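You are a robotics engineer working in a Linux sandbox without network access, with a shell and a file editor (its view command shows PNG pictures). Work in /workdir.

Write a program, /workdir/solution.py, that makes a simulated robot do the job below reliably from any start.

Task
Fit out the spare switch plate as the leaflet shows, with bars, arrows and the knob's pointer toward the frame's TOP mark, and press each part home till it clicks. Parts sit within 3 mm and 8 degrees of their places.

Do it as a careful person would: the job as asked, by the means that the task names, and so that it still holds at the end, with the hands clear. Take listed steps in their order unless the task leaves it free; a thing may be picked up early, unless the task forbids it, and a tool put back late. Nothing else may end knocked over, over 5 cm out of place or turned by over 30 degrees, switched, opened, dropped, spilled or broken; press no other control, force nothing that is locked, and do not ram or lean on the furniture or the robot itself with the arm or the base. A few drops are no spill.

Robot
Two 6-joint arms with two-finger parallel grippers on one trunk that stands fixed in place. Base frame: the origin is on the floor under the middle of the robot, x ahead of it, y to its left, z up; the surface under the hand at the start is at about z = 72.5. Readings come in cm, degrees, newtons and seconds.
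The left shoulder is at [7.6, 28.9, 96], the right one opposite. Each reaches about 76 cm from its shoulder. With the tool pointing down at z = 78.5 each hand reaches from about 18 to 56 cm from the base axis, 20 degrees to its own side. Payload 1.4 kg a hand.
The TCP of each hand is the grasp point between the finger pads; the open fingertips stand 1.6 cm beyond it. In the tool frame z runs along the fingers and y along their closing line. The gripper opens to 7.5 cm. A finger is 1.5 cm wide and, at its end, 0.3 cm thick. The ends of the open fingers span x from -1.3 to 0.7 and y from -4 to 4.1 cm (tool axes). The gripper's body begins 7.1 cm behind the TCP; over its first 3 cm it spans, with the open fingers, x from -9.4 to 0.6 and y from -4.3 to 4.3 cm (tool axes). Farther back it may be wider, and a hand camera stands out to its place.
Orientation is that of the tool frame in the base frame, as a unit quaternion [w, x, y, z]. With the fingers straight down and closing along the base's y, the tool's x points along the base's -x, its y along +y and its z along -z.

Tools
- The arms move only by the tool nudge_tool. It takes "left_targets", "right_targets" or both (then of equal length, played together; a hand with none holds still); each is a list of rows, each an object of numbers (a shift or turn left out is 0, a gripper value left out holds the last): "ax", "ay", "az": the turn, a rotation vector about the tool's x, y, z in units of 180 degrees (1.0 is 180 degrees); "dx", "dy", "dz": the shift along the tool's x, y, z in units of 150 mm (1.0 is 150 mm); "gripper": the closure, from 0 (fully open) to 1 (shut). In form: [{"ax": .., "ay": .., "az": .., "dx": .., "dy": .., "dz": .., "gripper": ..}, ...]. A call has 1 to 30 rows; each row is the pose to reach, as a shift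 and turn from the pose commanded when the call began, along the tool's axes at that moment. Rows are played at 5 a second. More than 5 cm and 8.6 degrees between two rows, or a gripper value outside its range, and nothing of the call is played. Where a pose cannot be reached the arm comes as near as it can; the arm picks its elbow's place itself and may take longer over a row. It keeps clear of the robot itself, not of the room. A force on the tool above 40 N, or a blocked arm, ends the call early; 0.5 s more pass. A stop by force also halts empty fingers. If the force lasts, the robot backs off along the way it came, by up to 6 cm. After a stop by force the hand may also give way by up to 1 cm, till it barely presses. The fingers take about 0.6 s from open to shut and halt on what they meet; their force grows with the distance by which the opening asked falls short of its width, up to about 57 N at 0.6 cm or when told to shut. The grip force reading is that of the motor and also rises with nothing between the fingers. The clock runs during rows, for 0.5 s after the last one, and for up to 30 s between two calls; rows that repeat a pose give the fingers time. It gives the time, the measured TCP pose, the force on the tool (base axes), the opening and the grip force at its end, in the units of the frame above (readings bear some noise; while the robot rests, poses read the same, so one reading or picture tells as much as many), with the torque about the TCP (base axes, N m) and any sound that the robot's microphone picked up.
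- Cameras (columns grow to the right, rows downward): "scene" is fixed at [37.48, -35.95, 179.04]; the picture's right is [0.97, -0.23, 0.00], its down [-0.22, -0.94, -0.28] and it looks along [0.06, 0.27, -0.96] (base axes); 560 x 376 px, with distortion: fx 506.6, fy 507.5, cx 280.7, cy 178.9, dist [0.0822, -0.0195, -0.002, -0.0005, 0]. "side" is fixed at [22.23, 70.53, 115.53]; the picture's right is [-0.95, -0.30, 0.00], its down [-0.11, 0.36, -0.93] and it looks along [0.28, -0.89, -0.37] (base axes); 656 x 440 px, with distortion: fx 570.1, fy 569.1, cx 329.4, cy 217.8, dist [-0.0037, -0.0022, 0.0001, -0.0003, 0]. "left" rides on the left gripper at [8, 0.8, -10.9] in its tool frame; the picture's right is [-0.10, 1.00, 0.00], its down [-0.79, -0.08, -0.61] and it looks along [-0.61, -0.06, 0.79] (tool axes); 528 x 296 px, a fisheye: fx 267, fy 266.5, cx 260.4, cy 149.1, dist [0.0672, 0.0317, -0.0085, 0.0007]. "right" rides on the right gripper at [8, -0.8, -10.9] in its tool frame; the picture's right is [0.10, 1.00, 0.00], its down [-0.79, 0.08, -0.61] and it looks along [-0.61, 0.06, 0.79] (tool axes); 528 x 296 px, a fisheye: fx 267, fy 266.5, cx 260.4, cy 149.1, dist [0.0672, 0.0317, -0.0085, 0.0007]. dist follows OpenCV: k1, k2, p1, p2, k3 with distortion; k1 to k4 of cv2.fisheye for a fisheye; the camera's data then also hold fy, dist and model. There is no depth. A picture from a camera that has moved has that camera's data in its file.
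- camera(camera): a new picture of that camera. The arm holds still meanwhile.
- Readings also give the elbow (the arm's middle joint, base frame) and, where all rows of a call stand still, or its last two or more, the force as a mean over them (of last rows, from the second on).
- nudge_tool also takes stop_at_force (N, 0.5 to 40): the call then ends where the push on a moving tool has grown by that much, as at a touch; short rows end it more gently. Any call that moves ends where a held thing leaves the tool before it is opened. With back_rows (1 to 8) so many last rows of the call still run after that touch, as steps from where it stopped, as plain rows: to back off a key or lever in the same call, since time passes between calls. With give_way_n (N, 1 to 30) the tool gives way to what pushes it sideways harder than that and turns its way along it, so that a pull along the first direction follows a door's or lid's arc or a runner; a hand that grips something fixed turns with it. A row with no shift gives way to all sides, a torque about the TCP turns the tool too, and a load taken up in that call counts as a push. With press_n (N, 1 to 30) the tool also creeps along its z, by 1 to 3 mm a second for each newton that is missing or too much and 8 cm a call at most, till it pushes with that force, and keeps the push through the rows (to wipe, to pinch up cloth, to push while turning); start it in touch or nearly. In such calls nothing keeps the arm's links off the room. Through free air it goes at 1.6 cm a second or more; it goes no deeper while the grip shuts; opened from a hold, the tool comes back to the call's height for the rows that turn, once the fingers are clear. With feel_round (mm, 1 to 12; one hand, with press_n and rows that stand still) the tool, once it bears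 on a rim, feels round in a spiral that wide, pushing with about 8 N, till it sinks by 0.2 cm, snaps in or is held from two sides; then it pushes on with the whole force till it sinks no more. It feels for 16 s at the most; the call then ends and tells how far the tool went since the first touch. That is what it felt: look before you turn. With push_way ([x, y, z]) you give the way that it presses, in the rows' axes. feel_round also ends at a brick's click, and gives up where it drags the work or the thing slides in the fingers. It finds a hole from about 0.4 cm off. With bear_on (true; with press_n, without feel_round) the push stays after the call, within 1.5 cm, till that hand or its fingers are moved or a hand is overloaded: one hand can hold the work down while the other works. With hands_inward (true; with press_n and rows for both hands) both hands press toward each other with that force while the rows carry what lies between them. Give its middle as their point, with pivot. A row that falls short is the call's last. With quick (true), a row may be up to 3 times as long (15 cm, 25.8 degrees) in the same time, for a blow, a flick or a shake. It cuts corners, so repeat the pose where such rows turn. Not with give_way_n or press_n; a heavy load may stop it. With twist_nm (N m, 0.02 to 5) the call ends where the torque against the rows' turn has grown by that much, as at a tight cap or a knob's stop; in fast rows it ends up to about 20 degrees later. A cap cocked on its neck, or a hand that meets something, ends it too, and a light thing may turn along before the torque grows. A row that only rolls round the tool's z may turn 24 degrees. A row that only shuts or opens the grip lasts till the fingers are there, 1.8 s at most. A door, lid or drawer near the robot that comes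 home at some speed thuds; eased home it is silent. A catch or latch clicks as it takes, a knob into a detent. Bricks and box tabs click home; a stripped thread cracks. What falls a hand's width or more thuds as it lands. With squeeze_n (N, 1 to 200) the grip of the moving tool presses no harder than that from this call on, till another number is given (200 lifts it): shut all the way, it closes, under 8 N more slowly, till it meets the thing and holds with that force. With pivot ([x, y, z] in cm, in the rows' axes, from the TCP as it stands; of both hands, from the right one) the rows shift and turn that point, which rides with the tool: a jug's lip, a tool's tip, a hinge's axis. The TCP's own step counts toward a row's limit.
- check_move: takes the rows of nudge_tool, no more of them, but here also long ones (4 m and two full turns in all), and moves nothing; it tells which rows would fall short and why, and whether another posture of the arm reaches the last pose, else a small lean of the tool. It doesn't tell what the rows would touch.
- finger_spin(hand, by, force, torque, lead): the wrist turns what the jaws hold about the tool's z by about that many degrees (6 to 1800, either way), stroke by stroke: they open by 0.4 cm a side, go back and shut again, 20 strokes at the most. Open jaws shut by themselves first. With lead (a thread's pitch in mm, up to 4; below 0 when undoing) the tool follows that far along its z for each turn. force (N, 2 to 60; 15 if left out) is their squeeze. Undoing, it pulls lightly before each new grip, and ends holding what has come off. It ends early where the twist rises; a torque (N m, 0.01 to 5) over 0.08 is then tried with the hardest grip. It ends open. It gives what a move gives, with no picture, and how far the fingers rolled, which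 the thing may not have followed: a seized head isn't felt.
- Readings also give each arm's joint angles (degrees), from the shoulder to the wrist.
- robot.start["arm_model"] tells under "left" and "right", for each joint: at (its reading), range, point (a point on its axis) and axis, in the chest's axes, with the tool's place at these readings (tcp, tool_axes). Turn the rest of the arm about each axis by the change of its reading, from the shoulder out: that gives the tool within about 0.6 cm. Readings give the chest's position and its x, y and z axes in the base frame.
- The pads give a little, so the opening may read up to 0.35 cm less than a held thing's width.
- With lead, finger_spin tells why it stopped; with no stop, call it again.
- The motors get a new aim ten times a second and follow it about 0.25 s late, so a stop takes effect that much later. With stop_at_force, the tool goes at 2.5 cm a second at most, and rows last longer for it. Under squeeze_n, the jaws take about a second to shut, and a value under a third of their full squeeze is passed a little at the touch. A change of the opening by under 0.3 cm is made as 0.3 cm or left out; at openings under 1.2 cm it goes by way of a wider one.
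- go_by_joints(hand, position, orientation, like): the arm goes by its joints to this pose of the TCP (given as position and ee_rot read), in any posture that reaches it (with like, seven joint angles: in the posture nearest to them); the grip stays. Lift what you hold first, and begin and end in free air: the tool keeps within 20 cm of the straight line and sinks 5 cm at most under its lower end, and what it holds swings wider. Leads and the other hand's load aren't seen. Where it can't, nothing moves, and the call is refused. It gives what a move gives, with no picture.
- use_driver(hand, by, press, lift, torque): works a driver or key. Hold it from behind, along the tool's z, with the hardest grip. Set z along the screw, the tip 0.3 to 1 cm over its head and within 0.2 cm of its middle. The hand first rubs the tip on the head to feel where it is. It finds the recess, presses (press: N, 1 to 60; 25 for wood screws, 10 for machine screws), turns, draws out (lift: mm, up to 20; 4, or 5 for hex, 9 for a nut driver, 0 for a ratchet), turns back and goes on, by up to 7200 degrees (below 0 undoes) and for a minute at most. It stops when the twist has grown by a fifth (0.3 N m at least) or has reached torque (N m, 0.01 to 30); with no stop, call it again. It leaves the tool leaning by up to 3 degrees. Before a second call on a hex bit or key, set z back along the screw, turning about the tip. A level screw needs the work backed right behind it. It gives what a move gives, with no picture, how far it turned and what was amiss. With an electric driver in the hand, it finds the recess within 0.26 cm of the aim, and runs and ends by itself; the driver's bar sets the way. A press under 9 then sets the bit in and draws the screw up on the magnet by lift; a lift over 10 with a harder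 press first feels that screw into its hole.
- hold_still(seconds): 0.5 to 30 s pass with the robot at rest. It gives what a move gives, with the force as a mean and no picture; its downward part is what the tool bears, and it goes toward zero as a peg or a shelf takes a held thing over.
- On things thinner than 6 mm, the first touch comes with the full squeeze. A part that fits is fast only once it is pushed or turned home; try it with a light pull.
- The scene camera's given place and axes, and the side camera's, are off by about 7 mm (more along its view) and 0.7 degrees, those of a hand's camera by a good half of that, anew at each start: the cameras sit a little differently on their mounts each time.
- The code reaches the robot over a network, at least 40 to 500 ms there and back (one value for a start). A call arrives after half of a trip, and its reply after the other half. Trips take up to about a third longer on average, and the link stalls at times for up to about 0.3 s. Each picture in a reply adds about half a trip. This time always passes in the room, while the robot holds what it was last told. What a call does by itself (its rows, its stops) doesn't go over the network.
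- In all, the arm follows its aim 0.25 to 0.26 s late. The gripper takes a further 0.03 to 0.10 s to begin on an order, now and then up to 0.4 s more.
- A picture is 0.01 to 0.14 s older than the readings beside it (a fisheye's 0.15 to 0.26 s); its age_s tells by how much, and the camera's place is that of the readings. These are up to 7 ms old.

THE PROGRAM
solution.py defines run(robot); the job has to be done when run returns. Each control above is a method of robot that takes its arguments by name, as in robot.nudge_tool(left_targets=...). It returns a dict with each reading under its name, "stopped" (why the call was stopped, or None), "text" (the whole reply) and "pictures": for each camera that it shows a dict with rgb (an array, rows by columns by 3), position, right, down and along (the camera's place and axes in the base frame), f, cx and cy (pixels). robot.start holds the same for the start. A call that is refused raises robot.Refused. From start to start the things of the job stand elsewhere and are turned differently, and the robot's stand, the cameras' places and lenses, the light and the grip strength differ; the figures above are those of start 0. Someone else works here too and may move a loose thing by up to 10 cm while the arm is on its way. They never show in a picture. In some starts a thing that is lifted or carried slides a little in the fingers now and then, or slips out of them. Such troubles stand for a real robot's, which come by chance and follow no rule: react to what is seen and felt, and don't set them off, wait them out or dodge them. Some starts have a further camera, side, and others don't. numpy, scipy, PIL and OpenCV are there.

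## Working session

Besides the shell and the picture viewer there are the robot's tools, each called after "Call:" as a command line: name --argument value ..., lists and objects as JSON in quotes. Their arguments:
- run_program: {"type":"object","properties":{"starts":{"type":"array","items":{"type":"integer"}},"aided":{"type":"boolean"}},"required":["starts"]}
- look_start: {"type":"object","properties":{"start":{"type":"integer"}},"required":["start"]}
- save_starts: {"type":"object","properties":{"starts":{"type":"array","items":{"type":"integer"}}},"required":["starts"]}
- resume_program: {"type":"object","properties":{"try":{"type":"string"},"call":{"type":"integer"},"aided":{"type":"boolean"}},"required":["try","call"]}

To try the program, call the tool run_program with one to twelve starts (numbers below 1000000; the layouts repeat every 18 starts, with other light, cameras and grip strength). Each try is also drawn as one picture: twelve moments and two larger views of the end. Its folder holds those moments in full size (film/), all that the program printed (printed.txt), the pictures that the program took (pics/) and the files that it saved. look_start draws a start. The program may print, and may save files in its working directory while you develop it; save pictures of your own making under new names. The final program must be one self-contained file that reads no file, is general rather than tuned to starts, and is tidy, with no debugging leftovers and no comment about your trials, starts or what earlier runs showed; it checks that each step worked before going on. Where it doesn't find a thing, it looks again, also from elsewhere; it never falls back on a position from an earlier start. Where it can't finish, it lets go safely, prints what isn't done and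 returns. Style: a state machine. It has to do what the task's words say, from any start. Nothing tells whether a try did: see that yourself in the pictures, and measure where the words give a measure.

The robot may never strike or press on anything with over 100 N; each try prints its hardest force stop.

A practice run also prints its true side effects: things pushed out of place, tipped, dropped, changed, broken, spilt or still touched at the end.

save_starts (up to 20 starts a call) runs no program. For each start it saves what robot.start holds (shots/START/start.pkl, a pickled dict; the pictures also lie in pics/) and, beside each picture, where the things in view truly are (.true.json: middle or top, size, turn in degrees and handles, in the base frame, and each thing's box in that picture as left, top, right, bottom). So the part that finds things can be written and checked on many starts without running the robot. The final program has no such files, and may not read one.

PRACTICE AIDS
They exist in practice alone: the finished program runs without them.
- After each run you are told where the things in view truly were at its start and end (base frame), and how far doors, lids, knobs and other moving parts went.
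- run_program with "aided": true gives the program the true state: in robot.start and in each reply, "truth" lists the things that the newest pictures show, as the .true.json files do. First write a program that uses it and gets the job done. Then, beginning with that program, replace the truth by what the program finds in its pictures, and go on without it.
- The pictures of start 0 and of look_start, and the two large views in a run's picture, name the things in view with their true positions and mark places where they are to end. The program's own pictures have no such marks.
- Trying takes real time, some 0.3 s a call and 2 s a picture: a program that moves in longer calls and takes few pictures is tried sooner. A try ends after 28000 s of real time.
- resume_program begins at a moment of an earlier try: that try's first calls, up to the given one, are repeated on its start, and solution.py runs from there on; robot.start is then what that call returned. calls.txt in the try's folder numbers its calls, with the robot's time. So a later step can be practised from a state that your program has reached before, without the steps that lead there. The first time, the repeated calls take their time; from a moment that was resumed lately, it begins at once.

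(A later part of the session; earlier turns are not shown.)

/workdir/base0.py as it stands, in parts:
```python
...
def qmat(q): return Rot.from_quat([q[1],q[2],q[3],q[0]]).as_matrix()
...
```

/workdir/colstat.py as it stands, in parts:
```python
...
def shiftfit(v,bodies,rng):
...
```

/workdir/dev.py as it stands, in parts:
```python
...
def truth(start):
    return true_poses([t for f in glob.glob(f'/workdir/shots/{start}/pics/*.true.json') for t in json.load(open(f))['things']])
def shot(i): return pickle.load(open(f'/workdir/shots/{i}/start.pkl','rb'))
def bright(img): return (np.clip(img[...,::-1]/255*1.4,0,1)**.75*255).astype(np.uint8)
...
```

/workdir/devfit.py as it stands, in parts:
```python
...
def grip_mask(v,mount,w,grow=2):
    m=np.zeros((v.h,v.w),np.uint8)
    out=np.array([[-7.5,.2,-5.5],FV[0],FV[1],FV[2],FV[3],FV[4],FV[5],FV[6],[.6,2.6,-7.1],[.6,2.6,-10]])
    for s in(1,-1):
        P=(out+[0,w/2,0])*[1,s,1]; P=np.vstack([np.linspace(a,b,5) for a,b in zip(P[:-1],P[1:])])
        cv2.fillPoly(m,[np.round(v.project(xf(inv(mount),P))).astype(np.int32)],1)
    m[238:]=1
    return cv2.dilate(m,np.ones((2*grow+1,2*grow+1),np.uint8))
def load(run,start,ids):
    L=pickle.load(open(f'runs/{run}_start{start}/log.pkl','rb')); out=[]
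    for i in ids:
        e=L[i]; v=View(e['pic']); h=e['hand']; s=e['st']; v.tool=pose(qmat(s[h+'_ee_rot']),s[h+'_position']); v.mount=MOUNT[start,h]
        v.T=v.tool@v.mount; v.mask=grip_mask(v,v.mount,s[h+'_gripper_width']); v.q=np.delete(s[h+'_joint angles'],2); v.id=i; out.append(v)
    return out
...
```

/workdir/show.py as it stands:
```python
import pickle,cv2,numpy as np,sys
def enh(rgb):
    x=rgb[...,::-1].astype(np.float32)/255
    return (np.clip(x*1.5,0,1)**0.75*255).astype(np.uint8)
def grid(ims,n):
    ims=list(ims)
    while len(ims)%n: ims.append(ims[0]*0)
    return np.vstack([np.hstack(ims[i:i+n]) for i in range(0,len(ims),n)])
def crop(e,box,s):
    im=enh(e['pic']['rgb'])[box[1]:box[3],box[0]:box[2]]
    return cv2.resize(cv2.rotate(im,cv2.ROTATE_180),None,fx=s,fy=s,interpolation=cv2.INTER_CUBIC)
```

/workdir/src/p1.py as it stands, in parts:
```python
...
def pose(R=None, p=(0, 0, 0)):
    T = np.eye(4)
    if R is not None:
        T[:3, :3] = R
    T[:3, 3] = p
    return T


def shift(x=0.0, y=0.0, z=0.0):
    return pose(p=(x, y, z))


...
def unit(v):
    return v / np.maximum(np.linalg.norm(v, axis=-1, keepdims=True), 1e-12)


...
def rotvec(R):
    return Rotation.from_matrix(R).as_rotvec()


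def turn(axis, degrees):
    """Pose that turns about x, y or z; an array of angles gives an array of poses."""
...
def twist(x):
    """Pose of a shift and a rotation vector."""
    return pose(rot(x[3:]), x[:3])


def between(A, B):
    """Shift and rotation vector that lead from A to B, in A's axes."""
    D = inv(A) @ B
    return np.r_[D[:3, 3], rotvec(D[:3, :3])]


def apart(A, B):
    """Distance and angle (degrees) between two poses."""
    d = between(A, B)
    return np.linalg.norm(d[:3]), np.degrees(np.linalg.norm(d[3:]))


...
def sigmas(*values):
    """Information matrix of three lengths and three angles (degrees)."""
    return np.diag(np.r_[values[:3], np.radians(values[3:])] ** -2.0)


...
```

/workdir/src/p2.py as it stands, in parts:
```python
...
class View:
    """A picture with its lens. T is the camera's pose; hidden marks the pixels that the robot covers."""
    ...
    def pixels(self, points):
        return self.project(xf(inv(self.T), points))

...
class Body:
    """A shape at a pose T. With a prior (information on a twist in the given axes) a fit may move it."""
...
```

```bash
cd /workdir; cat > t1.py <<'EOF'
exec(open('dev.py').read())
for i in range(18):
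    s=shot(i); T=truth(i)
    print(i,s['chest position'],np.round(np.array(s['chest axes'])-np.eye(3),3).max(),s['arm_model']['left']['point'][0],s['left_position'],s['right_position'],round(T['knob'][2,3],2),round(T['socket'][2,3],2),s['pictures']['scene']['position'])
L=pickle.load(open('runs/005_start12/log.pkl','rb')); print(L[0]['st'].keys()); print(L[0]['st'].get('truth',[None])[0])
for r in('003_start0','004_start0','005_start12'):
    L=pickle.load(open(f'runs/{r}/log.pkl','rb')); print(r,[e['tag'][:8] for e in L])
EOF
python3 t1.py; ls runs/005_start12; head -c 1500 runs/005_start12/calls.txt
```

```text
0 [-0.0, 0.01, 96.0] 0.0 [6.0, 30.0, -4.09] [32.27, 8.82, 95.56] [28.98, -56.32, 95.48] 72.44 72.5 [ 37.48 -35.95 179.04]
1 [0.0, 0.01, 96.03] 0.0 [6.0, 30.0, -4.09] [26.98, 3.46, 95.81] [34.49, -30.96, 98.63] 72.44 72.5 [ 74.04   1.45 176.45]
2 [0.0, 0.01, 95.99] 0.0 [6.0, 30.0, -4.09] [30.45, 13.53, 95.5] [25.45, -9.66, 101.97] 72.44 72.5 [ 36.11  35.16 180.99]
3 [-0.0, 0.0, 96.01] 0.0 [6.0, 30.0, -4.09] [26.76, 5.43, 100.72] [24.06, -48.48, 99.89] 72.44 72.5 [ 34.4   18.01 178.14]
4 [0.01, -0.0, 96.0] 0.0 [6.0, 30.0, -4.09] [31.62, 10.52, 95.54] [30.03, -55.4, 95.53] 72.44 72.5 [ 23.61 -36.59 173.65]
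5 [0.0, -0.01, 95.99] 0.0 [6.0, 30.0, -4.09] [29.81, 14.74, 99.92] [34.5, -19.13, 95.47] 72.44 72.5 [ 66.77   3.34 178.09]
6 [-0.01, 0.01, 95.98] 0.0 [6.0, 30.0, -4.09] [32.31, 8.68, 95.58] [31.07, -54.47, 95.56] 72.44 72.5 [ 27.03 -16.86 180.78]
7 [-0.0, -0.01, 96.0] 0.0 [6.0, 30.0, -4.09] [35.6, 17.19, 95.52] [26.42, -46.29, 100.45] 72.44 72.5 [ 30.63 -23.51 178.58]
8 [0.0, 0.01, 96.0] 0.0 [6.0, 30.0, -4.09] [33.4, 20.96, 95.48] [28.88, -42.13, 95.34] 72.44 72.5 [ 27.59 -30.96 181.5 ]
9 [0.01, 0.01, 96.0] 0.0 [6.0, 30.0, -4.09] [30.5, 13.37, 95.56] [33.99, -50.82, 95.42] 72.44 72.5 [ 24.32 -33.45 176.65]
10 [-0.01, 0.01, 96.0] 0.0 [6.0, 30.0, -4.09] [27.18, 3.15, 95.56] [34.4, -30.93, 95.49] 72.44 72.5 [ 18.43  31.57 203.13]
11 [0.0, 0.02, 95.99] 0.0 [6.0, 30.0, -4.09] [25.22, 10.28, 101.86] [34.51, -19.5, 95.48] 72.44 72.5 [ 36.19   8.21 179.79]
12 [0.01, 0.0, 96.01] 0.0 [6.0, 30.0, -4.09] [26.68, 6.18, 99.15] [23.51, -48.66, 100.43] 72.44 72.5 [ 34.27 -22.33 181.98]
13 [0.01, 0.0, 96.0] 0.0 [6.0, 30.0, -4.09] [36.11, 30.04, 95.43] [29.26, -41.0, 95.2] 72.44 72.5 [ 39.48  -8.49 183.77]
14 [0.0, -0.0, 96.0] 0.0 [6.0, 30.0, -4.09] [26.78, 5.01, 100.66] [28.55, -17.29, 99.1] 72.44 72.5 [ 38.24 -20.29 176.31]
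15 [0.02, 0.0, 96.01] 0.0 [6.0, 30.0, -4.09] [32.66, 7.63, 95.67] [23.0, -49.47, 98.78] 72.44 72.5 [ 10.09 -43.74 204.44]
16 [-0.01, 0.0, 96.0] 0.0 [6.0, 30.0, -4.09] [26.63, 5.92, 99.86] [36.46, -28.33, 95.48] 72.44 72.5 [ 75.36  -3.4  172.08]
17 [0.02, 0.01, 96.0] 0.0 [6.0, 30.0, -4.09] [31.33, 10.95, 95.49] [37.83, -20.01, 95.42] 72.44 72.5 [ 76.97  13.9  176.71]
dict_keys(['stopped', 't', 'left_position', 'left_ee_rot', 'left_contact_force', 'left_mean force', 'left_ft_torque', 'left_gripper_width', 'left_grip_force', 'left_joint angles', 'left_elbow', 'right_position', 'right_ee_rot', 'right_contact_force', 'right_mean force', 'right_ft_torque', 'right_gripper_width', 'right_grip_force', 'right_joint angles', 'right_elbow', 'chest position', 'chest axes', 'truth'])
{'name': 'socket module', 'centre': [61.3, -37.0, 74.1], 'size': [4.4, 4.5, 3.2], 'yaw': 53.0, 'tilt': 0, 'foot_top_z': [72.5, 75.7]}
003_start0 ['fingers0', 'fingers0', 'fingers0', 'fingers0', 'fingers0', 'fingers1', 'fingers0', 'frame', 'frame', 'frame', 'frame', 'frame', 'frame', 'cover', 'cover', 'cover', 'cover', 'fan regu', 'fan regu', 'fan regu', 'fan regu', 'fan regu', 'regulato', 'regulato', 'regulato', 'regulato', 'blue swi', 'blue swi', 'blue swi', 'blue swi', 'blue swi', 'blue swi', 'red swit', 'red swit', 'red swit', 'red swit', 'red swit', 'red swit', 'red swit', 'blank mo', 'blank mo', 'blank mo', 'blank mo', 'blank mo', 'blank mo', 'socket g', 'socket g', 'socket g', 'socket g', 'socket g', 'socket m', 'red barr', 'red barr', 'red barr', 'yellow s', 'yellow s', 'leaflet', 'leaflet', 'leaflet', 'leaflet', 'leaflet']
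004_start0 ['fingers0', 'fingers0', 'fingers0', 'fingers0', 'fingers0', 'fingers1', 'fingers0', 'blue swi', 'blue swi', 'blue swi', 'blue swi', 'blue swi', 'blue swi', 'blue swi', 'blue swi', 'blue swi', 'red swit', 'red swit', 'red swit', 'red swit', 'red swit', 'red swit', 'red swit', 'red swit', 'red swit', 'blank mo', 'blank mo', 'blank mo', 'blank mo', 'blank mo', 'blank mo', 'blank mo', 'blank mo', 'socket g', 'socket g', 'socket g', 'socket g', 'socket g', 'socket g', 'socket g', 'socket m', 'socket m', 'red barr', 'red barr', 'red barr', 'red barr', 'red barr', 'red barr', 'yellow s', 'yellow s', 'yellow s', 'leaflet', 'leaflet']
005_start12 ['blue swi', 'blue swi', 'blue swi', 'blue swi', 'blue swi', 'blue swi', 'blue swi', 'blue swi', 'blue swi', 'red swit', 'red swit', 'red swit', 'red swit', 'red swit', 'red swit', 'red swit', 'red swit', 'red swit', 'blank mo', 'blank mo', 'socket g', 'socket g', 'socket m', 'socket m', 'socket m', 'socket m', 'red barr', 'red barr', 'red barr', 'red barr', 'red barr', 'red barr']
calls.txt
film
film.png
log.pkl
pics
printed.txt
solution.py
1 3.4 s nudge_tool
2 7.5 s nudge_tool
3 7.9 s check_move
4 8.9 s nudge_tool
5 12.4 s nudge_tool
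6 13.9 s nudge_tool
7 15.3 s hold_still
8 15.6 s camera
9 17.2 s nudge_tool
10 20.1 s nudge_tool
11 21.8 s nudge_tool
12 23.2 s hold_still
13 23.5 s camera
14 25.1 s nudge_tool
15 28.6 s nudge_tool
16 30.1 s nudge_tool
17 31.4 s hold_still
18 31.8 s camera
19 33.3 s nudge_tool
20 35.3 s nudge_tool
21 36.7 s nudge_tool
22 38.1 s hold_still
23 38.4 s camera
24 39.9 s nudge_tool
25 41.6 s nudge_tool
26 42.6 s nudge_tool
27 44.0 s hold_still
28 44.3 s camera
29 45.5 s nudge_tool
30 47.1 s nudge_tool
31 48.2 s nudge_tool
32 49.5 s hold_still
33 49.9 s camera
34 51.1 s nudge_tool
35 53.6 s nudge_tool
36 55.1 s nudge_tool
37 56.5 s hold_still
38 56.9 s camera
39 58.3 s nudge_tool
40 61.0 s nudge_tool
41 62.7 s nudge_tool
42 64.0 s hold_still
43 64.4 s camera
44 66.0 s nudge_tool
45 68.7 s nudge_tool
46 70.1 s nudge_tool
47 71.5 s hold_still
48 71.8 s camera
49 73.2 s nudge_tool
50 79.1 s nudge_tool
51 80.6 s nudge_tool
52 82.0 s hold_still
53 82.3 s camera
54 83.8 s nudge_tool
55 86.7 s nudge_tool
56 88.5 s nudge_tool
57 89.9 s hold_still
58 90.2 s camera
59 91.8 s nudge_tool
60 95.4 s nudge_tool
61 96.8 s nudge_tool
62 98.2 s hold_still
63 98.6 s camera
64 100.2 s nudge_tool
65 102.1 s nudge_tool
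66 103.6 s nudge_tool
67 104.9 s hold_still
68 105.3 s camera
69 106.7 s nudge_tool
70 108.7 s nudge_tool
71 110.4 s nudge_tool
72 111.7 s hold_still
73 112.0 s camera
74 113.7 s nudge_tool
75 1
```

```bash
cd /workdir; cat > src/p3.py <<'EOF'


# ---------------------------------------------------------------- the robot's build

SHOULDERS = {'left': np.array([6.0, 30.0, 96.0]), 'right': np.array([6.0, -30.0, 96.0])}
LIMITS = np.array([[-120, 120], [-88, 118], [14, 175], [-88, 88], [-88, 88], [-118, 118]])
WRIST = np.array([4.4, 0.0, 16.63])
UPPER_ARM, FOREARM = 26.4, np.hypot(24.5, 6.0)


def links(hand, q):
    """Poses of the upper arm, forearm, wrist, hand and tool at the joint angles q (degrees)."""
    a = np.moveaxis(np.asarray(q, float), -1, 0)
    upper = pose(p=SHOULDERS[hand]) @ turn('z', a[0]) @ shift(2.0) @ turn('y', a[1])
    fore = upper @ shift(z=UPPER_ARM) @ turn('y', a[2] - 90)
    wrist = fore @ shift(24.5, 0.0, 6.0) @ turn('y', a[3])
    palm = wrist @ shift(7.4) @ turn('z', a[4]) @ turn('x', a[5]) @ turn('y', 90)
    return upper, fore, wrist, palm, palm @ pose(p=WRIST)


def forward(hand, q):
    return links(hand, q)[-1]


def joints(hand, T):
    """Joint angles for tool poses; NaN where they are out of reach."""
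    R = T[..., :3, :3]
    x, y, z = np.moveaxis(T[..., :3, 3] - R @ WRIST - SHOULDERS[hand], -1, 0)
    swing = np.degrees(np.arctan2(y, x))
    M = turn('z', -swing)[..., :3, :3] @ R
    pitch = np.arctan2(-M[..., 2, 2], M[..., 0, 2])
    yaw = np.degrees(np.arcsin(np.clip(M[..., 1, 2], -1, 1)))
    N = (turn('z', -yaw) @ turn('y', -np.degrees(pitch)))[..., :3, :3] @ M
    roll = np.degrees(np.arctan2(N[..., 2, 1], N[..., 1, 1]))
    u, v = np.hypot(x, y) - 2.0 - 7.4 * np.cos(pitch), z + 7.4 * np.sin(pitch)
    d = np.hypot(u, v)
    d = np.where((d < UPPER_ARM + FOREARM) & (d > 2), d, np.nan)
    lift = 90 - np.degrees(np.arctan2(v, u) + np.arccos((UPPER_ARM ** 2 + d * d - FOREARM ** 2) / (2 * UPPER_ARM * d)))
    elbow = 180 + np.degrees(np.arctan2(6, 24.5) - np.arccos((UPPER_ARM ** 2 + FOREARM ** 2 - d * d) / (2 * UPPER_ARM * FOREARM)))
    return np.stack([swing, lift, elbow, np.degrees(pitch) - lift - elbow + 90, yaw, roll], -1)


def leeway(q):
    """Degrees left to the nearest joint limit."""
    return np.nan_to_num(np.minimum(q - LIMITS[:, 0], LIMITS[:, 1] - q).min(-1), nan=-99.0)
EOF
cat > t2.py <<'EOF'
exec(open('dev.py').read())
import devfit, base0
from scipy.optimize import least_squares
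exec(open('colstat.py').read().split('out=[]')[0].split('import devfit')[1])
out={}
for run,start,h in(('003',0,'left'),('004',0,'right'),('005',12,'right')):
    L=pickle.load(open(f'runs/{run}_start{start}/log.pkl','rb')); T=truth(start); M=devfit.MOUNT[start,h]; D=[]
    for k,e in enumerate(L):
        s=e['st']; v=View(e['pic']); tool=pose(base0.qmat(s[h+'_ee_rot']),s[h+'_position']); q=joints(h,tool)
        v.w,v.h=v.size; v.hidden=devfit.grip_mask(v,M,s[h+'_gripper_width'],4); v.T=tool@M
        B=[Body(SHAPES[n],t,sigmas(.04,.04,.03,.3,.3,.4)) for n,t in T.items()]
        try: shiftfit(v,B,30)
        except Exception: continue
        H=fit(v,B,sigmas(1,1,1,3,3,3),(7,5,4,3,2,1.5)); good=[b.match>.65 and b.points>25 for b in B]
        if sum(good)>=3 and sum(good)>=.6*sum(b.points>25 for b in B): D.append((q,v.T,H,M,k,sum(good)))
    out[start,h]=D; print(run,len(D),len(L),np.abs(forward(h,q)-tool).max())
pickle.dump(out,open('camposes.pkl','wb'))
EOF
time python3 t2.py
```

```text
003 21 61 2.220446049250313e-16
004 22 53 1.4210854715202004e-14
005 16 32 1.4210854715202004e-14<string>:11: RuntimeWarning: Mean of empty slice.
numpy/_core/_methods.py:136: RuntimeWarning: invalid value encountered in divide
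  ret = um.true_divide(

real	1m19.041s
user	1m49.351s
sys	0m0.484s
```

```bash
cd /workdir; cat > t3.py <<'EOF'
exec(open('dev.py').read())
from scipy.optimize import least_squares
out=pickle.load(open('camposes.pkl','rb'))
def torque(h,q):
    up,fo,wr,pa,to=links(h,q); c=xf(to,[0,0,-10]); r=unit(np.r_[c[:2]-SHOULDERS[h][:2],0])
    arm=lambda T:(c-T[:3,3])@r
    return np.array([arm(up)/40,arm(fo)/30,arm(wr)/15])
for (start,h),D in out.items():
  for mode in('offs','offs+sag','offs+sag+base'):
    def model(x,q,M):
        d=x[:6].copy()
        if 'sag' in mode: d[1:4]+=x[6:9]*torque(h,q)
        T=forward(h,q+d)@M@twist(x[9:15])
        return twist(x[15:21])@T if 'base' in mode else T
    def res(x):
        r=[]
        for q,C,H,M,k,n in D:
            cov=np.linalg.inv(H)+np.linalg.inv(sigmas(.07,.07,.07,.2,.2,.2)); r.append(np.linalg.cholesky(np.linalg.inv(cov)).T@between(C,model(x,q,M)))
        return np.concatenate(r+[x/np.r_[[2]*6,[1]*3,[.08]*3,[.004]*3,[.3]*3,[.005]*3]])
    r=least_squares(res,np.zeros(21),loss='soft_l1',f_scale=2); x=r.x
    E=np.array([between(C@inv(M),model(x,q,M)@inv(M)) for q,C,H,M,k,n in D]); E[:,3:]*=57.3
    print(start,h,mode,round(r.cost,1),x[:6],x[6:9],x[9:12],x[12:15]*57.3,x[15:18],x[18:]*57.3); print('   tool resid MAD',1.48*np.median(np.abs(E),0),'max',np.abs(E).max(0))
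EOF
python3 t3.py
```

```text
0 left offs 107.6 [ 0.323  0.656 -1.04   1.675  0.257  0.363] [0. 0. 0.] [-0.017  0.05   0.01 ] [0.156 0.038 0.08 ] [0. 0. 0.] [0. 0. 0.]
   tool resid MAD [0.116 0.163 0.179 0.23  0.385 0.146] max [0.334 0.448 0.579 1.363 0.44  0.703]
0 left offs+sag 100.2 [0.332 0.154 0.095 1.91  0.223 0.355] [ 0.523 -1.771  1.221] [-0.021  0.017  0.027] [0.193 0.068 0.112] [0. 0. 0.] [0. 0. 0.]
   tool resid MAD [0.125 0.154 0.157 0.201 0.268 0.133] max [0.287 0.454 0.571 1.355 0.558 0.693]
0 left offs+sag+base 51.4 [ 0.301 -1.399  0.844  1.173  0.079  0.188] [0.688 0.084 0.473] [-0.005 -0.045 -0.077] [0.055 0.115 0.093] [ 0.454  0.244 -0.094] [ 0.208  0.129 -0.15 ]
   tool resid MAD [0.077 0.059 0.079 0.147 0.117 0.106] max [0.197 0.516 0.622 1.22  0.32  0.66 ]
0 right offs 181.3 [ 0.466 -0.622  1.325 -2.25  -0.69  -1.518] [-0. -0. -0.] [ 0.013  0.166 -0.535] [-0.107 -0.2   -0.214] [0. 0. 0.] [0. 0. 0.]
   tool resid MAD [0.137 0.214 0.196 0.445 0.44  0.18 ] max [1.301 0.437 0.414 0.893 0.989 1.219]
0 right offs+sag 169.8 [ 0.465 -1.485  1.182 -2.133 -0.676 -1.55 ] [0.672 0.297 0.061] [ 0.007  0.105 -0.455] [-0.057 -0.241 -0.228] [0. 0. 0.] [0. 0. 0.]
   tool resid MAD [0.153 0.176 0.207 0.29  0.438 0.179] max [1.207 0.353 0.486 0.878 1.082 1.221]
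0 right offs+sag+base 134.5 [ 0.562 -1.382  0.612 -1.294 -0.632 -1.582] [ 0.838 -0.591  0.528] [ 0.016  0.103 -0.353] [-0.016 -0.198 -0.223] [-0.411  0.002 -0.276] [ 0.002  0.026 -0.156]
   tool resid MAD [0.098 0.107 0.189 0.246 0.426 0.187] max [1.067 0.26  0.391 0.915 0.97  1.237]
12 right offs 131.0 [-0.043 -0.706  1.301 -1.703 -0.197  2.342] [-0. -0. -0.] [ 0.102 -0.006 -0.217] [ 0.048 -0.3   -0.529] [0. 0. 0.] [0. 0. 0.]
   tool resid MAD [0.124 0.115 0.08  0.319 0.338 0.368] max [0.257 0.33  0.281 2.629 0.935 2.282]
12 right offs+sag 122.5 [-0.037 -1.035  0.685 -1.679 -0.211  2.318] [ 0.081  1.17  -0.303] [ 0.092 -0.06  -0.149] [ 0.097 -0.309 -0.491] [0. 0. 0.] [0. 0. 0.]
   tool resid MAD [0.112 0.093 0.091 0.298 0.291 0.352] max [0.224 0.33  0.273 2.662 0.766 2.262]
12 right offs+sag+base 113.7 [ 0.08  -0.522  0.046 -1.108 -0.22   2.459] [0.3   0.401 0.098] [ 0.098 -0.042 -0.109] [ 0.148 -0.318 -0.533] [-0.011 -0.086 -0.086] [ 0.028 -0.235 -0.012]
   tool resid MAD [0.071 0.092 0.083 0.246 0.307 0.358] max [0.238 0.188 0.339 2.659 0.772 2.277]
```

```bash
cd /workdir; cat > build.sh <<'EOF'
#!/bin/bash
# build.sh [extra files]: solution.py = src/p*.py + extras
cd /workdir; cat $(ls src/p*.py | LC_ALL=C sort) "$@" > solution.py; python3 -m py_compile solution.py && wc -l solution.py
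EOF
chmod +x build.sh; mkdir -p x; cat > x/e1.py <<'EOF'

import pickle
np.set_printoptions(precision=2,suppress=True,linewidth=180)
DOWN=turn('y',180)
class A0:
    def __init__(s,robot,h): s.r,s.h=robot,h; s.take(robot.start); s.aim=s.read
    def take(s,r):
        s.last=r; w,x,y,z=r[s.h+'_ee_rot']; s.read=pose(Rotation.from_quat([x,y,z,w]).as_matrix(),r[s.h+'_position'])
    def play(s,poses,grip=None,**kw):
        while poses:
            part,poses=poses[:30],poses[30:]
            rows=[dict(zip(('dx','dy','dz','ax','ay','az'),(between(s.aim,T)/[15,15,15,np.pi,np.pi,np.pi]).tolist())) for T in part]
            if grip is not None:
                for r in rows: r['gripper']=grip
            s.take(s.r.nudge_tool(**{s.h+'_targets':rows},**kw)); s.aim=part[-1]
            if s.last['stopped']: print('STOP',s.last['stopped']); s.aim=s.read; break
    def line(s,T,step=3,hold=1,**kw):
        d=between(s.aim,T); n=int(max(1,np.ceil(max(np.linalg.norm(d[:3])/step,np.linalg.norm(d[3:])/.12))))
        s.play([s.aim@twist(d*k/n) for k in range(1,n+1)]+[T]*hold,**kw)
    def travel(s,T,**kw):
        q0,q1=joints(s.h,s.aim),joints(s.h,T); out=[]; last=s.aim; z=min(s.aim[2,3],T[2,3])
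        for P in forward(s.h,np.linspace(q0,q1,200)):
            P[2,3]=max(P[2,3],z); d,a=apart(last,P)
            if d>3.2 or a>6.5: out.append(P); last=P
        s.play(out+[T,T],**kw)
    def lag(s): return np.r_[s.read[:3,3]-s.aim[:3,3],np.degrees(rotvec(s.read[:3,:3]@s.aim[:3,:3].T))]
def at(p,yaw=0,pitch=0): return pose(p=p)@turn('z',yaw)@turn('y',-pitch)@DOWN
EOF
cat > x/e2.py <<'EOF'
def run(robot):
    a=A0(robot,'left'); T=at([46,8,80],0,0); a.travel(T); print('lag',a.lag())
    for ax in range(3):
        for st in (.1,)*5+(-.1,)*8+(.1,)*3:
            d=np.zeros(3); d[ax]=st; a.line(pose(p=d)@a.aim,hold=0); print(ax,st,a.read[:3,3]-T[:3,3],a.lag(),a.last['left_contact_force'])
    a.take(robot.hold_still(seconds=2)); print('rest',a.lag())
    rng=np.random.default_rng(0)
    for k in range(6):
        a.line(pose(p=rng.normal(size=3)*1.5)@T); a.line(T); l0=a.lag()
        a.play([pose(p=np.array([1,.8,.8])*r*(-1)**i)@T for i,r in enumerate(np.linspace(.5,.05,8)) for _ in range(2)]+[T]); print('plain',l0,'dither',a.lag())
    for k in range(3):
        a.line(pose(p=(0,0,2))@T)
        for i in range(6): a.line(pose(p=(0,0,-.4))@a.aim,hold=0); print('down',a.lag())
        a.line(pose(p=rng.normal(size=3))@T)
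    for k in range(6):
        W=pose(p=rng.normal(size=3)*.3)@T; e=[]
        for i in range(8):
            a.line(a.aim@inv(a.read)@W,hold=0); e.append(apart(a.read,W))
        print('settle',np.array(e).T.ravel())
EOF
./build.sh x/e1.py x/e2.py
```

```text
509 solution.py
```

Call:
run_program --starts '[0]' --aided true

```text
start 0: the program ran to its end; ended at 133 s after 140 calls; force stops 0; side effects: none; picture: runs/006_start0/film.png
truly, at the start (base frame, cm): socket module middle [68.8, -11.0, 74.1], turned -146.0 degrees; fan regulator middle [50.2, 25.3, 74.5], turned 58.0 degrees; blank module middle [50.5, -18.2, 73.5], turned 106.0 degrees; blue switch module middle [31.9, -9.7, 73.5], turned 118.0 degrees; blue barred rocker middle [61.3, -34.3, 74.6], turned -75.0 degrees; yellow switch module middle [59.7, -16.2, 73.5], turned -145.0 degrees; yellow barred rocker middle [58.6, -24.2, 74.6], turned -75.0 degrees; red switch module middle [37.7, -25.4, 73.5], turned -12.0 degrees; red barred rocker middle [59.9, -29.3, 74.6], turned -75.0 degrees; regulator knob middle [39.6, -0.6, 73.2], turned -130.0 degrees; socket guard middle [47.3, -36.2, 73.6], turned -168.0 degrees; plate cover middle [63.3, 7.1, 75.7], turned -81.0 degrees; cover rest middle [63.3, 7.1, 73.9], turned -81.0 degrees; cream towel middle [61.4, -58.7, 74.3], its own corners [[50.8, -63.3, 73.0], [60.0, -66.4, 73.0], [73.3, -70.0, 72.9], [52.8, -59.1, 78.2]], 32% lying open
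truly, at the end (base frame, cm): socket module middle [68.8, -11.0, 74.1], turned -146.0 degrees; fan regulator middle [50.2, 25.3, 74.5], turned 58.0 degrees; blank module middle [50.5, -18.2, 73.5], turned 106.0 degrees; blue switch module middle [31.9, -9.7, 73.5], turned 118.0 degrees; blue barred rocker middle [61.3, -34.3, 74.6], turned -75.0 degrees; yellow switch module middle [59.7, -16.2, 73.5], turned -145.0 degrees; yellow barred rocker middle [58.6, -24.2, 74.6], turned -75.0 degrees; red switch module middle [37.7, -25.4, 73.5], turned -12.0 degrees; red barred rocker middle [59.9, -29.3, 74.6], turned -75.0 degrees; regulator knob middle [39.6, -0.6, 73.2], turned -130.0 degrees; socket guard middle [47.3, -36.2, 73.6], turned -168.0 degrees; plate cover middle [63.3, 7.1, 75.7], turned -81.0 degrees; cover rest middle [63.3, 7.1, 73.9], turned -81.0 degrees; cream towel middle [61.4, -58.7, 74.3], its own corners [[50.8, -63.3, 73.0], [60.0, -66.4, 73.0], [73.3, -70.0, 72.9], [52.8, -59.1, 78.2]], 32% lying open; rocker board middle [59.9, -29.3, 73.5], turned -75.0 degrees; switch plate leaflet middle [86.1, -6.1, 85.8], turned -82.0 degrees
] [-0.06  0.05 -0.03  0.34  0.    0.  ] [0.0, 0.5, -0.6]
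2 -0.1 [-0.01  0.04  0.06] [-0.01  0.04  0.06  0.23 -0.11  0.  ] [-0.9, 0.1, -0.1]
2 -0.1 [ 0.06  0.01 -0.02] [ 0.06  0.01  0.08  0.23 -0.23  0.  ] [1.0, -0.4, -0.2]
2 -0.1 [-0.04  0.03 -0.19] [-0.04  0.03  0.01  0.23 -0.23  0.  ] [1.0, -1.7, -0.2]
2 -0.1 [-0.04  0.04 -0.2 ] [-0.04  0.04  0.1   0.23 -0.11  0.  ] [0.2, 0.4, 0.3]
2 0.1 [-0.05  0.04 -0.17] [-0.05  0.04  0.03  0.23 -0.11  0.  ] [-0.5, 0.2, -0.6]
2 0.1 [-0.07  0.06 -0.15] [-0.07  0.06 -0.05  0.23 -0.11  0.  ] [-0.1, -0.2, -1.7]
2 0.1 [ 0.05  0.04 -0.03] [ 0.05  0.04 -0.03  0.23 -0.23  0.  ] [-2.6, 0.9, 0.5]
rest [ 0.06  0.03 -0.02  0.23 -0.23  0.  ]
plain [ 0.04  0.09  0.11  0.23 -0.11  0.  ] dither [-0.02  0.01 -0.04  0.11  0.    0.  ]
plain [-0.38  0.06 -0.46  0.34  0.8  -0.11] dither [-0.01  0.1  -0.02  0.11  0.11  0.11]
plain [-0.19  0.13 -0.48  0.46  0.57  0.  ] dither [ 0.04 -0.02  0.07  0.   -0.11 -0.11]
plain [ 0.16 -0.09  0.25 -0.23 -0.46 -0.  ] dither [-0.04 -0.01  0.02  0.    0.    0.  ]
plain [ 0.   -0.03  0.24 -0.11 -0.46 -0.  ] dither [ 0.04  0.    0.16  0.   -0.11  0.  ]
plain [ 0.12 -0.05  0.41 -0.23 -0.69 -0.  ] dither [ 0.14  0.02  0.19  0.   -0.11  0.  ]
down [ 0.01  0.09 -0.26  0.23  0.34  0.  ]
down [ 0.05  0.07 -0.13  0.23  0.11  0.  ]
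down [ 0.02  0.12 -0.14  0.23  0.11  0.  ]
down [0.03 0.11 0.04 0.11 0.11 0.  ]
down [ 0.12  0.1   0.2   0.   -0.23  0.  ]
down [ 0.18 -0.01  0.25 -0.11 -0.34 -0.  ]
down [ 0.07  0.03 -0.19  0.23  0.11  0.  ]
down [ 0.06  0.04 -0.17  0.11  0.11  0.  ]
down [-0.1   0.11 -0.23  0.23  0.34  0.  ]
down [0.03 0.08 0.   0.11 0.   0.  ]
down [ 0.13  0.02  0.29 -0.11 -0.34 -0.  ]
down [ 0.11  0.07  0.23 -0.11 -0.34  0.11]
down [0.   0.07 0.01 0.11 0.   0.  ]
down [ 0.04  0.02  0.08  0.   -0.23  0.  ]
down [ 0.09  0.03  0.25  0.   -0.34  0.  ]
down [ 0.14  0.14  0.3  -0.   -0.23  0.11]
down [ 0.12  0.03  0.31  0.   -0.23  0.  ]
down [ 0.17 -0.02  0.32 -0.11 -0.34 -0.  ]
settle [0.47 0.25 0.06 0.07 0.41 0.18 0.08 0.16 0.73 0.16 0.26 0.43 0.49 0.32 0.28 0.36]
settle [0.06 0.12 0.11 0.21 0.05 0.06 0.1  0.1  0.28 0.4  0.28 0.43 0.11 0.11 0.11 0.26]
settle [0.48 0.11 0.13 0.11 0.08 0.32 0.26 0.3  0.49 0.28 0.16 0.34 0.43 0.16 0.28 0.51]
settle [0.58 0.17 0.35 0.17 0.17 0.15 0.22 0.11 0.95 0.47 0.28 0.26 0.38 0.11 0.34 0.34]
settle [0.4  0.13 0.33 0.16 0.1  0.02 0.24 0.12 0.57 0.43 0.57 0.26 0.26 0.2  0.54 0.36]
settle [0.42 0.21 0.17 0.05 0.03 0.04 0.36 0.19 0.41 0.2  0.32 0.16 0.28 0.16 0.28 0.43]
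```

```bash
cd /workdir; head -50 runs/006_start0/printed.txt
```

```text
lag [-0.08  0.02  0.16  0.11 -0.34 -0.11]
0 0.1 [ 0.08 -0.01  0.12] [-0.02 -0.01  0.12  0.11 -0.46 -0.11] [-1.5, 0.2, 0.6]
0 0.1 [ 0.14 -0.04  0.06] [-0.06 -0.04  0.06  0.11 -0.46 -0.11] [-4.0, 2.6, 0.2]
0 0.1 [ 0.28 -0.22  0.2 ] [-0.02 -0.22  0.2   0.   -0.46 -0.23] [7.0, -3.7, -0.6]
0 0.1 [ 0.36 -0.08  0.13] [-0.04 -0.08  0.13  0.11 -0.34 -0.11] [-3.1, 1.5, -0.4]
0 0.1 [ 0.49 -0.12  0.1 ] [-0.01 -0.12  0.1   0.11 -0.34 -0.11] [-3.8, 2.1, -0.6]
0 -0.1 [ 0.51 -0.14  0.11] [ 0.11 -0.14  0.11  0.11 -0.34 -0.11] [0.3, -0.4, 0.2]
0 -0.1 [ 0.32 -0.08 -0.11] [ 0.02 -0.08 -0.11  0.23 -0.11 -0.11] [1.9, -0.4, 0.3]
0 -0.1 [ 0.16 -0.03 -0.28] [-0.04 -0.03 -0.28  0.46  0.23 -0.11] [3.2, -1.6, -0.4]
0 -0.1 [ 0.01  0.04 -0.36] [-0.09  0.04 -0.36  0.46  0.23 -0.11] [3.5, -2.0, 0.8]
0 -0.1 [-0.13  0.09 -0.34] [-0.13  0.09 -0.34  0.46  0.34 -0.11] [-8.8, 3.8, -1.4]
0 -0.1 [-0.22  0.02 -0.36] [-0.12  0.02 -0.36  0.46  0.23 -0.23] [-2.2, 1.6, -0.5]
0 -0.1 [-0.19  0.06 -0.35] [ 0.01  0.06 -0.35  0.46  0.23 -0.23] [2.2, -1.2, -1.2]
0 -0.1 [-0.4   0.1  -0.34] [-0.1   0.1  -0.34  0.46  0.34 -0.23] [3.4, -1.6, -0.2]
0 0.1 [-0.36  0.11 -0.29] [-0.16  0.11 -0.29  0.46  0.23 -0.23] [-0.8, -0.1, -1.0]
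0 0.1 [-0.28  0.09 -0.24] [-0.18  0.09 -0.24  0.34  0.11 -0.23] [-3.2, 2.2, -0.5]
0 0.1 [-0.04  0.    0.04] [-0.04  0.    0.04  0.11 -0.34 -0.11] [-6.0, 3.2, 0.7]
1 0.1 [-0.02  0.05  0.02] [-0.02 -0.05  0.02  0.11 -0.34 -0.11] [3.0, -2.3, -0.1]
1 0.1 [-0.08  0.14 -0.07] [-0.08 -0.06 -0.07  0.23 -0.23 -0.11] [1.4, -1.6, 0.0]
1 0.1 [-0.07  0.2  -0.09] [-0.07 -0.1  -0.09  0.23 -0.23 -0.11] [1.3, -1.6, -0.2]
1 0.1 [-0.02  0.27 -0.13] [-0.02 -0.13 -0.13  0.23 -0.11 -0.11] [-3.8, 1.7, 1.4]
1 0.1 [ 0.03  0.42 -0.08] [ 0.03 -0.08 -0.08  0.23 -0.11 -0.11] [2.0, -1.6, -0.2]
1 -0.1 [-0.12  0.32 -0.16] [-0.12 -0.08 -0.16  0.34  0.   -0.23] [-3.3, 1.9, 0.2]
1 -0.1 [-0.06  0.28 -0.09] [-0.06 -0.02 -0.09  0.23 -0.11 -0.23] [5.4, -3.0, -0.5]
1 -0.1 [-0.06  0.29 -0.09] [-0.06  0.09 -0.09  0.34  0.   -0.23] [2.5, 0.5, -0.7]
1 -0.1 [0.   0.18 0.04] [ 0.    0.08  0.04  0.23 -0.23 -0.23] [0.5, 0.4, 0.6]
1 -0.1 [0.   0.11 0.05] [ 0.    0.11  0.05  0.23 -0.23 -0.11] [-3.1, 2.2, -0.4]
1 -0.1 [0.05 0.02 0.12] [ 0.05  0.12  0.12  0.11 -0.34 -0.11] [-4.1, 2.6, 0.0]
1 -0.1 [0.02 0.   0.15] [ 0.02  0.2   0.15  0.11 -0.34 -0.11] [-2.5, 1.3, -0.1]
1 -0.1 [ 0.08 -0.16  0.2 ] [ 0.08  0.14  0.2   0.11 -0.34 -0.11] [-2.9, 1.7, 0.4]
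1 0.1 [ 0.13 -0.12  0.21] [ 0.13  0.08  0.21  0.11 -0.34 -0.11] [0.6, -1.0, 0.4]
1 0.1 [-0.03 -0.04  0.03] [-0.03  0.06  0.03  0.23 -0.23 -0.11] [6.0, -2.6, -0.2]
1 0.1 [0.03 0.04 0.  ] [ 0.03  0.04  0.    0.23 -0.11  0.  ] [-0.7, -1.3, 0.6]
2 0.1 [-0.01  0.03  0.03] [-0.01  0.03 -0.07  0.23 -0.11  0.  ] [0.4, -0.9, 0.3]
2 0.1 [-0.09  0.    0.05] [-0.09  0.   -0.15  0.34  0.    0.  ] [-1.5, 0.9, -0.9]
2 0.1 [-0.08  0.06  0.16] [-0.08  0.06 -0.14  0.34  0.11  0.  ] [-1.3, 0.9, -0.9]
2 0.1 [-0.06  0.03  0.24] [-0.06  0.03 -0.16  0.34  0.11 -0.11] [-3.4, 1.4, -0.5]
2 0.1 [-0.04  0.04  0.24] [-0.04  0.04 -0.26  0.34  0.11  0.  ] [-0.8, 0.8, -0.4]
2 -0.1 [-0.04  0.04  0.24] [-0.04  0.04 -0.16  0.34  0.11  0.  ] [-1.0, 0.7, -1.2]
2 -0.1 [-0.09  0.01  0.16] [-0.09  0.01 -0.14  0.34  0.11 -0.11] [2.8, -1.5, -0.2]
2 -0.1 [-0.08  0.    0.11] [-0.08  0.   -0.09  0.34  0.   -0.11] [4.9, -2.0, 0.1]
2 -0.1 [-0.06  0.05  0.07] [-0.06  0.05 -0.03  0.34  0.    0.  ] [0.0, 0.5, -0.6]
2 -0.1 [-0.01  0.04  0.06] [-0.01  0.04  0.06  0.23 -0.11  0.  ] [-0.9, 0.1, -0.1]
2 -0.1 [ 0.06  0.01 -0.02] [ 0.06  0.01  0.08  0.23 -0.23  0.  ] [1.0, -0.4, -0.2]
2 -0.1 [-0.04  0.03 -0.19] [-0.04  0.03  0.01  0.23 -0.23  0.  ] [1.0, -1.7, -0.2]
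2 -0.1 [-0.04  0.04 -0.2 ] [-0.04  0.04  0.1   0.23 -0.11  0.  ] [0.2, 0.4, 0.3]
2 0.1 [-0.05  0.04 -0.17] [-0.05  0.04  0.03  0.23 -0.11  0.  ] [-0.5, 0.2, -0.6]
2 0.1 [-0.07  0.06 -0.15] [-0.07  0.06 -0.05  0.23 -0.11  0.  ] [-0.1, -0.2, -1.7]
2 0.1 [ 0.05  0.04 -0.03] [ 0.05  0.04 -0.03  0.23 -0.23  0.  ] [-2.6, 0.9, 0.5]
rest [ 0.06  0.03 -0.02  0.23 -0.23  0.  ]
```

```bash
cd /workdir
cat > t4.py <<'EOF'
exec(open('dev.py').read())
import matplotlib; matplotlib.use('Agg')
EOF
python3 -c "import matplotlib" ; cat > t4.py <<'EOF'
exec(open('dev.py').read())
D=pickle.load(open('labels.pkl','rb')); S={}; refs=[]
def feat(img,ref):
    l=np.log(cv2.GaussianBlur(img.astype(np.float32),(0,0),.6)+8)-np.log(ref+8)
    return np.stack([l.mean(-1),l[...,0]-l[...,2],l[...,1]-(l[...,0]+l[...,2])/2],-1)
for i,c,pic,T,hid,lab,P in D:
    img=pic['rgb'].astype(np.float32); ref=np.median(img[lab=='table'],0); refs.append((c,ref)); f=feat(img,ref)
    for m in np.unique(lab):
        k=cv2.erode((lab==m).astype(np.uint8),np.ones((3,3)) if m not in('hole',) else np.ones((1,1)))>0
        if k.sum()>=3: S.setdefault((m,c=='scene'),[]).append(f[k][np.random.permutation(k.sum())[:400]])
for k in sorted(S):
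    a=np.vstack(S[k]); print(k,len(S[k]),len(a),*[np.percentile(a[:,j],[3,25,50,75,97]).round(2) for j in range(3)])
for c in('scene','left','right'): print(c,np.array([r for k,r in refs if k==c]).astype(int).tolist())
# scatter
im=np.full((700,1400,3),255,np.uint8); col=dict(black=(0,0,0),blue=(255,0,0),red=(0,0,255),yellow=(0,200,230),grey=(130,130,130),white=(200,0,200),wood=(40,90,160),table=(230,200,0),hole=(0,160,0))
for (m,sc),v in sorted(S.items(),key=lambda k:k[0][0]!='table'):
    if m in col:
        a=np.vstack(v); a=a[np.random.permutation(len(a))[:2500]]
        for l,u,w in a:
            cv2.circle(im,(int(200+u*220),int(250-l*220)),1,col[m],-1); cv2.circle(im,(int(900+u*220),int(300-w*300)),1,col[m],-1)
cv2.imwrite('v/a.png',im)
for r in('003_start0','005_start12'):
    L=pickle.load(open(f'runs/{r}/log.pkl','rb')); o=[]
    for e in L[::3]:
        im=e['pic']['rgb'][:230].reshape(-1,3).astype(float); k=(im[:,2]>im[:,0]*1.25)&(im[:,2]>40); o.append(np.percentile(im[k],70,axis=0).astype(int).tolist())
    print(o)
EOF
python3 t4.py
```

```text
(np.str_('black'), False) 24 9386 [-1.53 -1.31 -1.12 -0.88 -0.32] [-0.05  0.23  0.29  0.33  0.53] [-0.05 -0.03 -0.02 -0.01  0.03]
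(np.str_('black'), True) 18 7200 [-1.51 -1.28 -0.94 -0.43  0.26] [0.11 0.25 0.29 0.31 0.45] [-0.05 -0.02 -0.01 -0.01  0.02]
(np.str_('blue'), False) 18 2481 [-1.25 -0.95 -0.68 -0.38 -0.18] [-0.95 -0.81 -0.69 -0.55 -0.4 ] [-0.11 -0.08 -0.06 -0.05 -0.01]
(np.str_('blue'), True) 17 1147 [-0.9  -0.58 -0.39 -0.22 -0.09] [-0.75 -0.59 -0.5  -0.41 -0.22] [-0.11 -0.1  -0.09 -0.07 -0.04]
(np.str_('grey'), False) 24 8362 [-1.   -0.63  0.13  0.22  0.3 ] [0.05 0.19 0.32 0.34 0.39] [-0.03 -0.01 -0.    0.    0.03]
(np.str_('grey'), True) 18 5320 [-0.29  0.16  0.21  0.24  0.32] [0.23 0.3  0.32 0.34 0.39] [-0.02 -0.    0.    0.    0.02]
(np.str_('hole'), False) 19 461 [-2.25 -1.62 -1.37 -1.21 -0.8 ] [0.2  0.25 0.29 0.48 0.77] [-0.24 -0.1  -0.04 -0.02  0.02]
(np.str_('hole'), True) 18 229 [-1.62 -1.01 -0.76 -0.58 -0.39] [0.27 0.33 0.4  0.48 0.61] [-0.18 -0.1  -0.07 -0.04  0.  ]
(np.str_('other'), False) 25 10000 [-1.59 -0.94 -0.1   0.14  0.45] [-0.03  0.01  0.24  0.38  0.49] [-0.03 -0.01  0.    0.01  0.28]
(np.str_('other'), True) 18 7200 [-1.47 -0.6  -0.16  0.1   0.42] [-0.05  0.01  0.3   0.35  0.46] [-0.03 -0.01  0.    0.01  0.28]
(np.str_('red'), False) 19 2972 [-1.28 -0.99 -0.74 -0.51 -0.24] [0.66 1.12 1.26 1.4  1.63] [-0.58 -0.51 -0.47 -0.42 -0.3 ]
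(np.str_('red'), True) 18 1119 [-0.76 -0.46 -0.31 -0.21 -0.09] [0.75 0.96 1.04 1.13 1.27] [-0.45 -0.39 -0.35 -0.32 -0.25]
(np.str_('table'), False) 25 10000 [-0.68 -0.13  0.    0.07  0.2 ] [-0.04 -0.02 -0.    0.01  0.35] [-0.02 -0.01 -0.    0.    0.02]
(np.str_('table'), True) 18 7200 [-0.91 -0.12  0.    0.07  0.25] [-0.06 -0.02 -0.    0.03  0.33] [-0.02 -0.    0.    0.01  0.02]
(np.str_('white'), False) 17 3613 [-0.09  0.25  0.34  0.41  0.51] [0.33 0.37 0.38 0.39 0.42] [-0.02 -0.01 -0.    0.01  0.01]
(np.str_('white'), True) 18 2338 [0.12 0.3  0.36 0.42 0.51] [0.3  0.34 0.36 0.37 0.39] [-0.01 -0.    0.    0.01  0.01]
(np.str_('wood'), False) 22 8479 [-1.52 -0.88 -0.56 -0.27  0.08] [0.38 0.78 0.87 0.92 1.06] [-0.01  0.03  0.05  0.06  0.08]
(np.str_('wood'), True) 18 7078 [-0.76 -0.31 -0.19 -0.1   0.01] [0.61 0.72 0.77 0.82 0.89] [0.   0.02 0.03 0.04 0.06]
(np.str_('yellow'), False) 18 2471 [-0.89 -0.61 -0.23 -0.08  0.03] [0.82 1.3  1.48 1.67 2.16] [0.14 0.29 0.36 0.44 0.65]
(np.str_('yellow'), True) 18 1042 [-0.5  -0.25 -0.06  0.06  0.15] [0.9  1.09 1.21 1.39 1.75] [0.15 0.21 0.26 0.33 0.48]
scene [[86, 106, 116], [78, 97, 114], [88, 103, 118], [82, 100, 121], [90, 107, 118], [78, 93, 108], [86, 107, 127], [99, 114, 122], [84, 111, 134], [87, 105, 123], [85, 106, 134], [76, 98, 119], [96, 130, 160], [74, 94, 117], [89, 100, 109], [104, 123, 136], [87, 106, 119], [82, 93, 107]]
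left [[83, 103, 116], [109, 137, 162], [109, 131, 152], [93, 114, 122], [80, 102, 127], [101, 126, 144], [94, 114, 131], [85, 112, 140], [105, 128, 145], [99, 121, 137], [98, 120, 143]]
right [[81, 96, 105], [83, 102, 121], [107, 125, 145], [90, 104, 119], [87, 115, 142], [95, 119, 139], [78, 96, 114], [86, 106, 128], [122, 156, 188], [86, 112, 141], [76, 91, 103], [98, 122, 136], [87, 108, 122], [90, 101, 112]]
[[94, 117, 133], [87, 108, 123], [84, 104, 119], [86, 108, 123], [85, 106, 121], [85, 107, 121], [84, 105, 119], [74, 93, 106], [86, 107, 123], [76, 91, 100], [84, 100, 110], [90, 106, 117], [91, 108, 118], [80, 95, 105], [84, 99, 109], [92, 109, 120], [85, 101, 111], [77, 92, 102], [80, 95, 105], [81, 96, 106], [85, 101, 111]]
[[122, 156, 189], [122, 156, 190], [124, 159, 192], [111, 142, 173], [133, 170, 206], [107, 138, 168], [111, 143, 174], [104, 135, 164], [106, 137, 165], [116, 149, 180], [117, 150, 181]]Traceback (most recent call last):
  File "<string>", line 1, in <module>
    import matplotlib
ModuleNotFoundError: No module named 'matplotlib'
```

View /workdir/v/a.png

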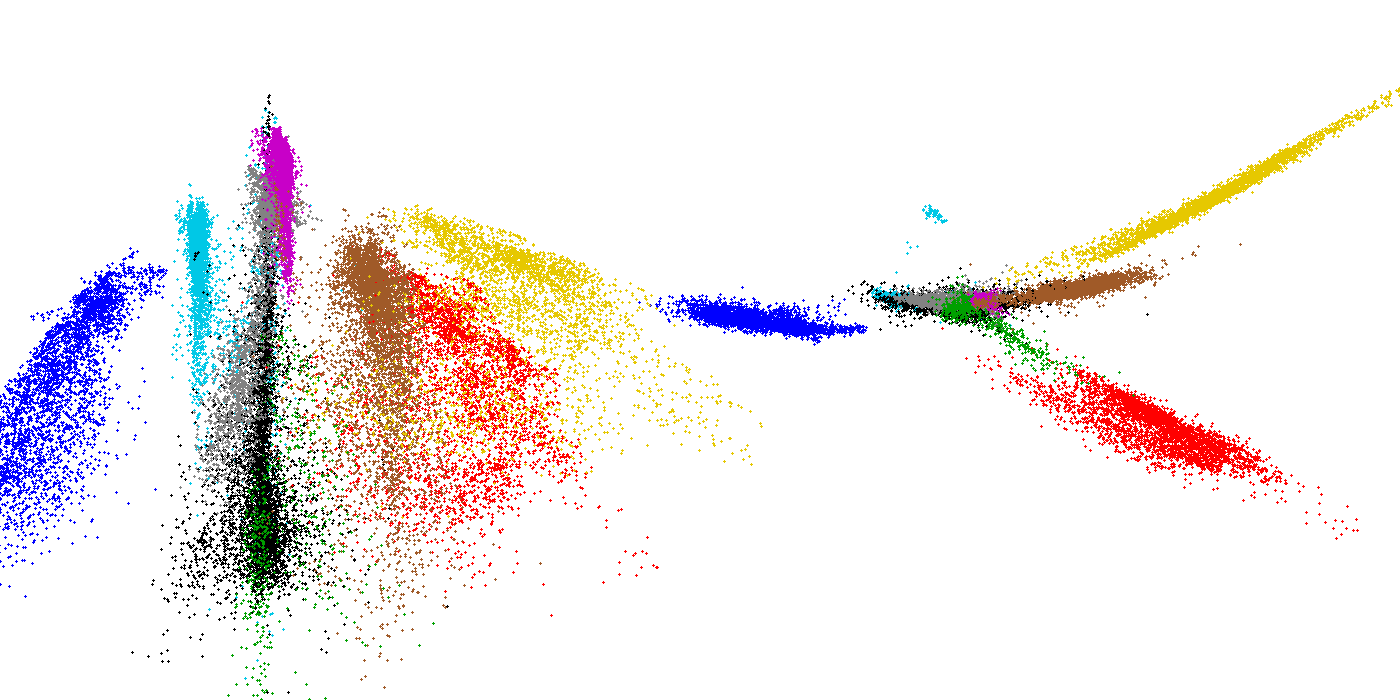

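```bash
cd /workdir; cat > t5.py <<'EOF'
exec(open('dev.py').read())
import base0
ims=[]
for i,h in((0,'left'),(2,'left'),(8,'left'),(5,'right'),(11,'right'),(13,'left')):
    s=shot(i); v=View(s['pictures']['side']); T=pose(base0.qmat(s[h+'_ee_rot']),s[h+'_position']); c=v.pixels(xf(T,[[0,0,-12]]))[0]
    im=cv2.resize(bright(v.image),None,fx=2,fy=2,interpolation=cv2.INTER_CUBIC)
    for x in range(-20,16,5):
        for z in range(-30,5,5):
            u=v.pixels(xf(T,[[x,0,z]]))[0]*2; cv2.circle(im,tuple(u.astype(int)),2,(0,0,255) if x==0 or z==0 else (0,255,0),-1)
    im=cv2.copyMakeBorder(im,400,400,400,400,0); u=(c*2+400).astype(int).clip(280,[im.shape[1]-281,im.shape[0]-281]); ims.append(im[u[1]-260:u[1]+260,u[0]-280:u[0]+280]); print(i,v.T[:3,3],T[:3,3])
cv2.imwrite('v/a.png',grid(ims,3))
EOF
python3 t5.py
```

```text
0 [ 22.23  70.53 115.53] [32.27  8.82 95.56]
2 [ 13.17  89.49 123.55] [30.45 13.53 95.5 ]
8 [ -1.83 113.24 138.25] [33.4  20.96 95.48]
5 [ 10.29  76.   113.42] [ 34.5  -19.13  95.47]
11 [ 24.14  79.25 121.19] [ 34.51 -19.5   95.48]
13 [  9.55  89.34 107.24] [36.11 30.04 95.43]
```

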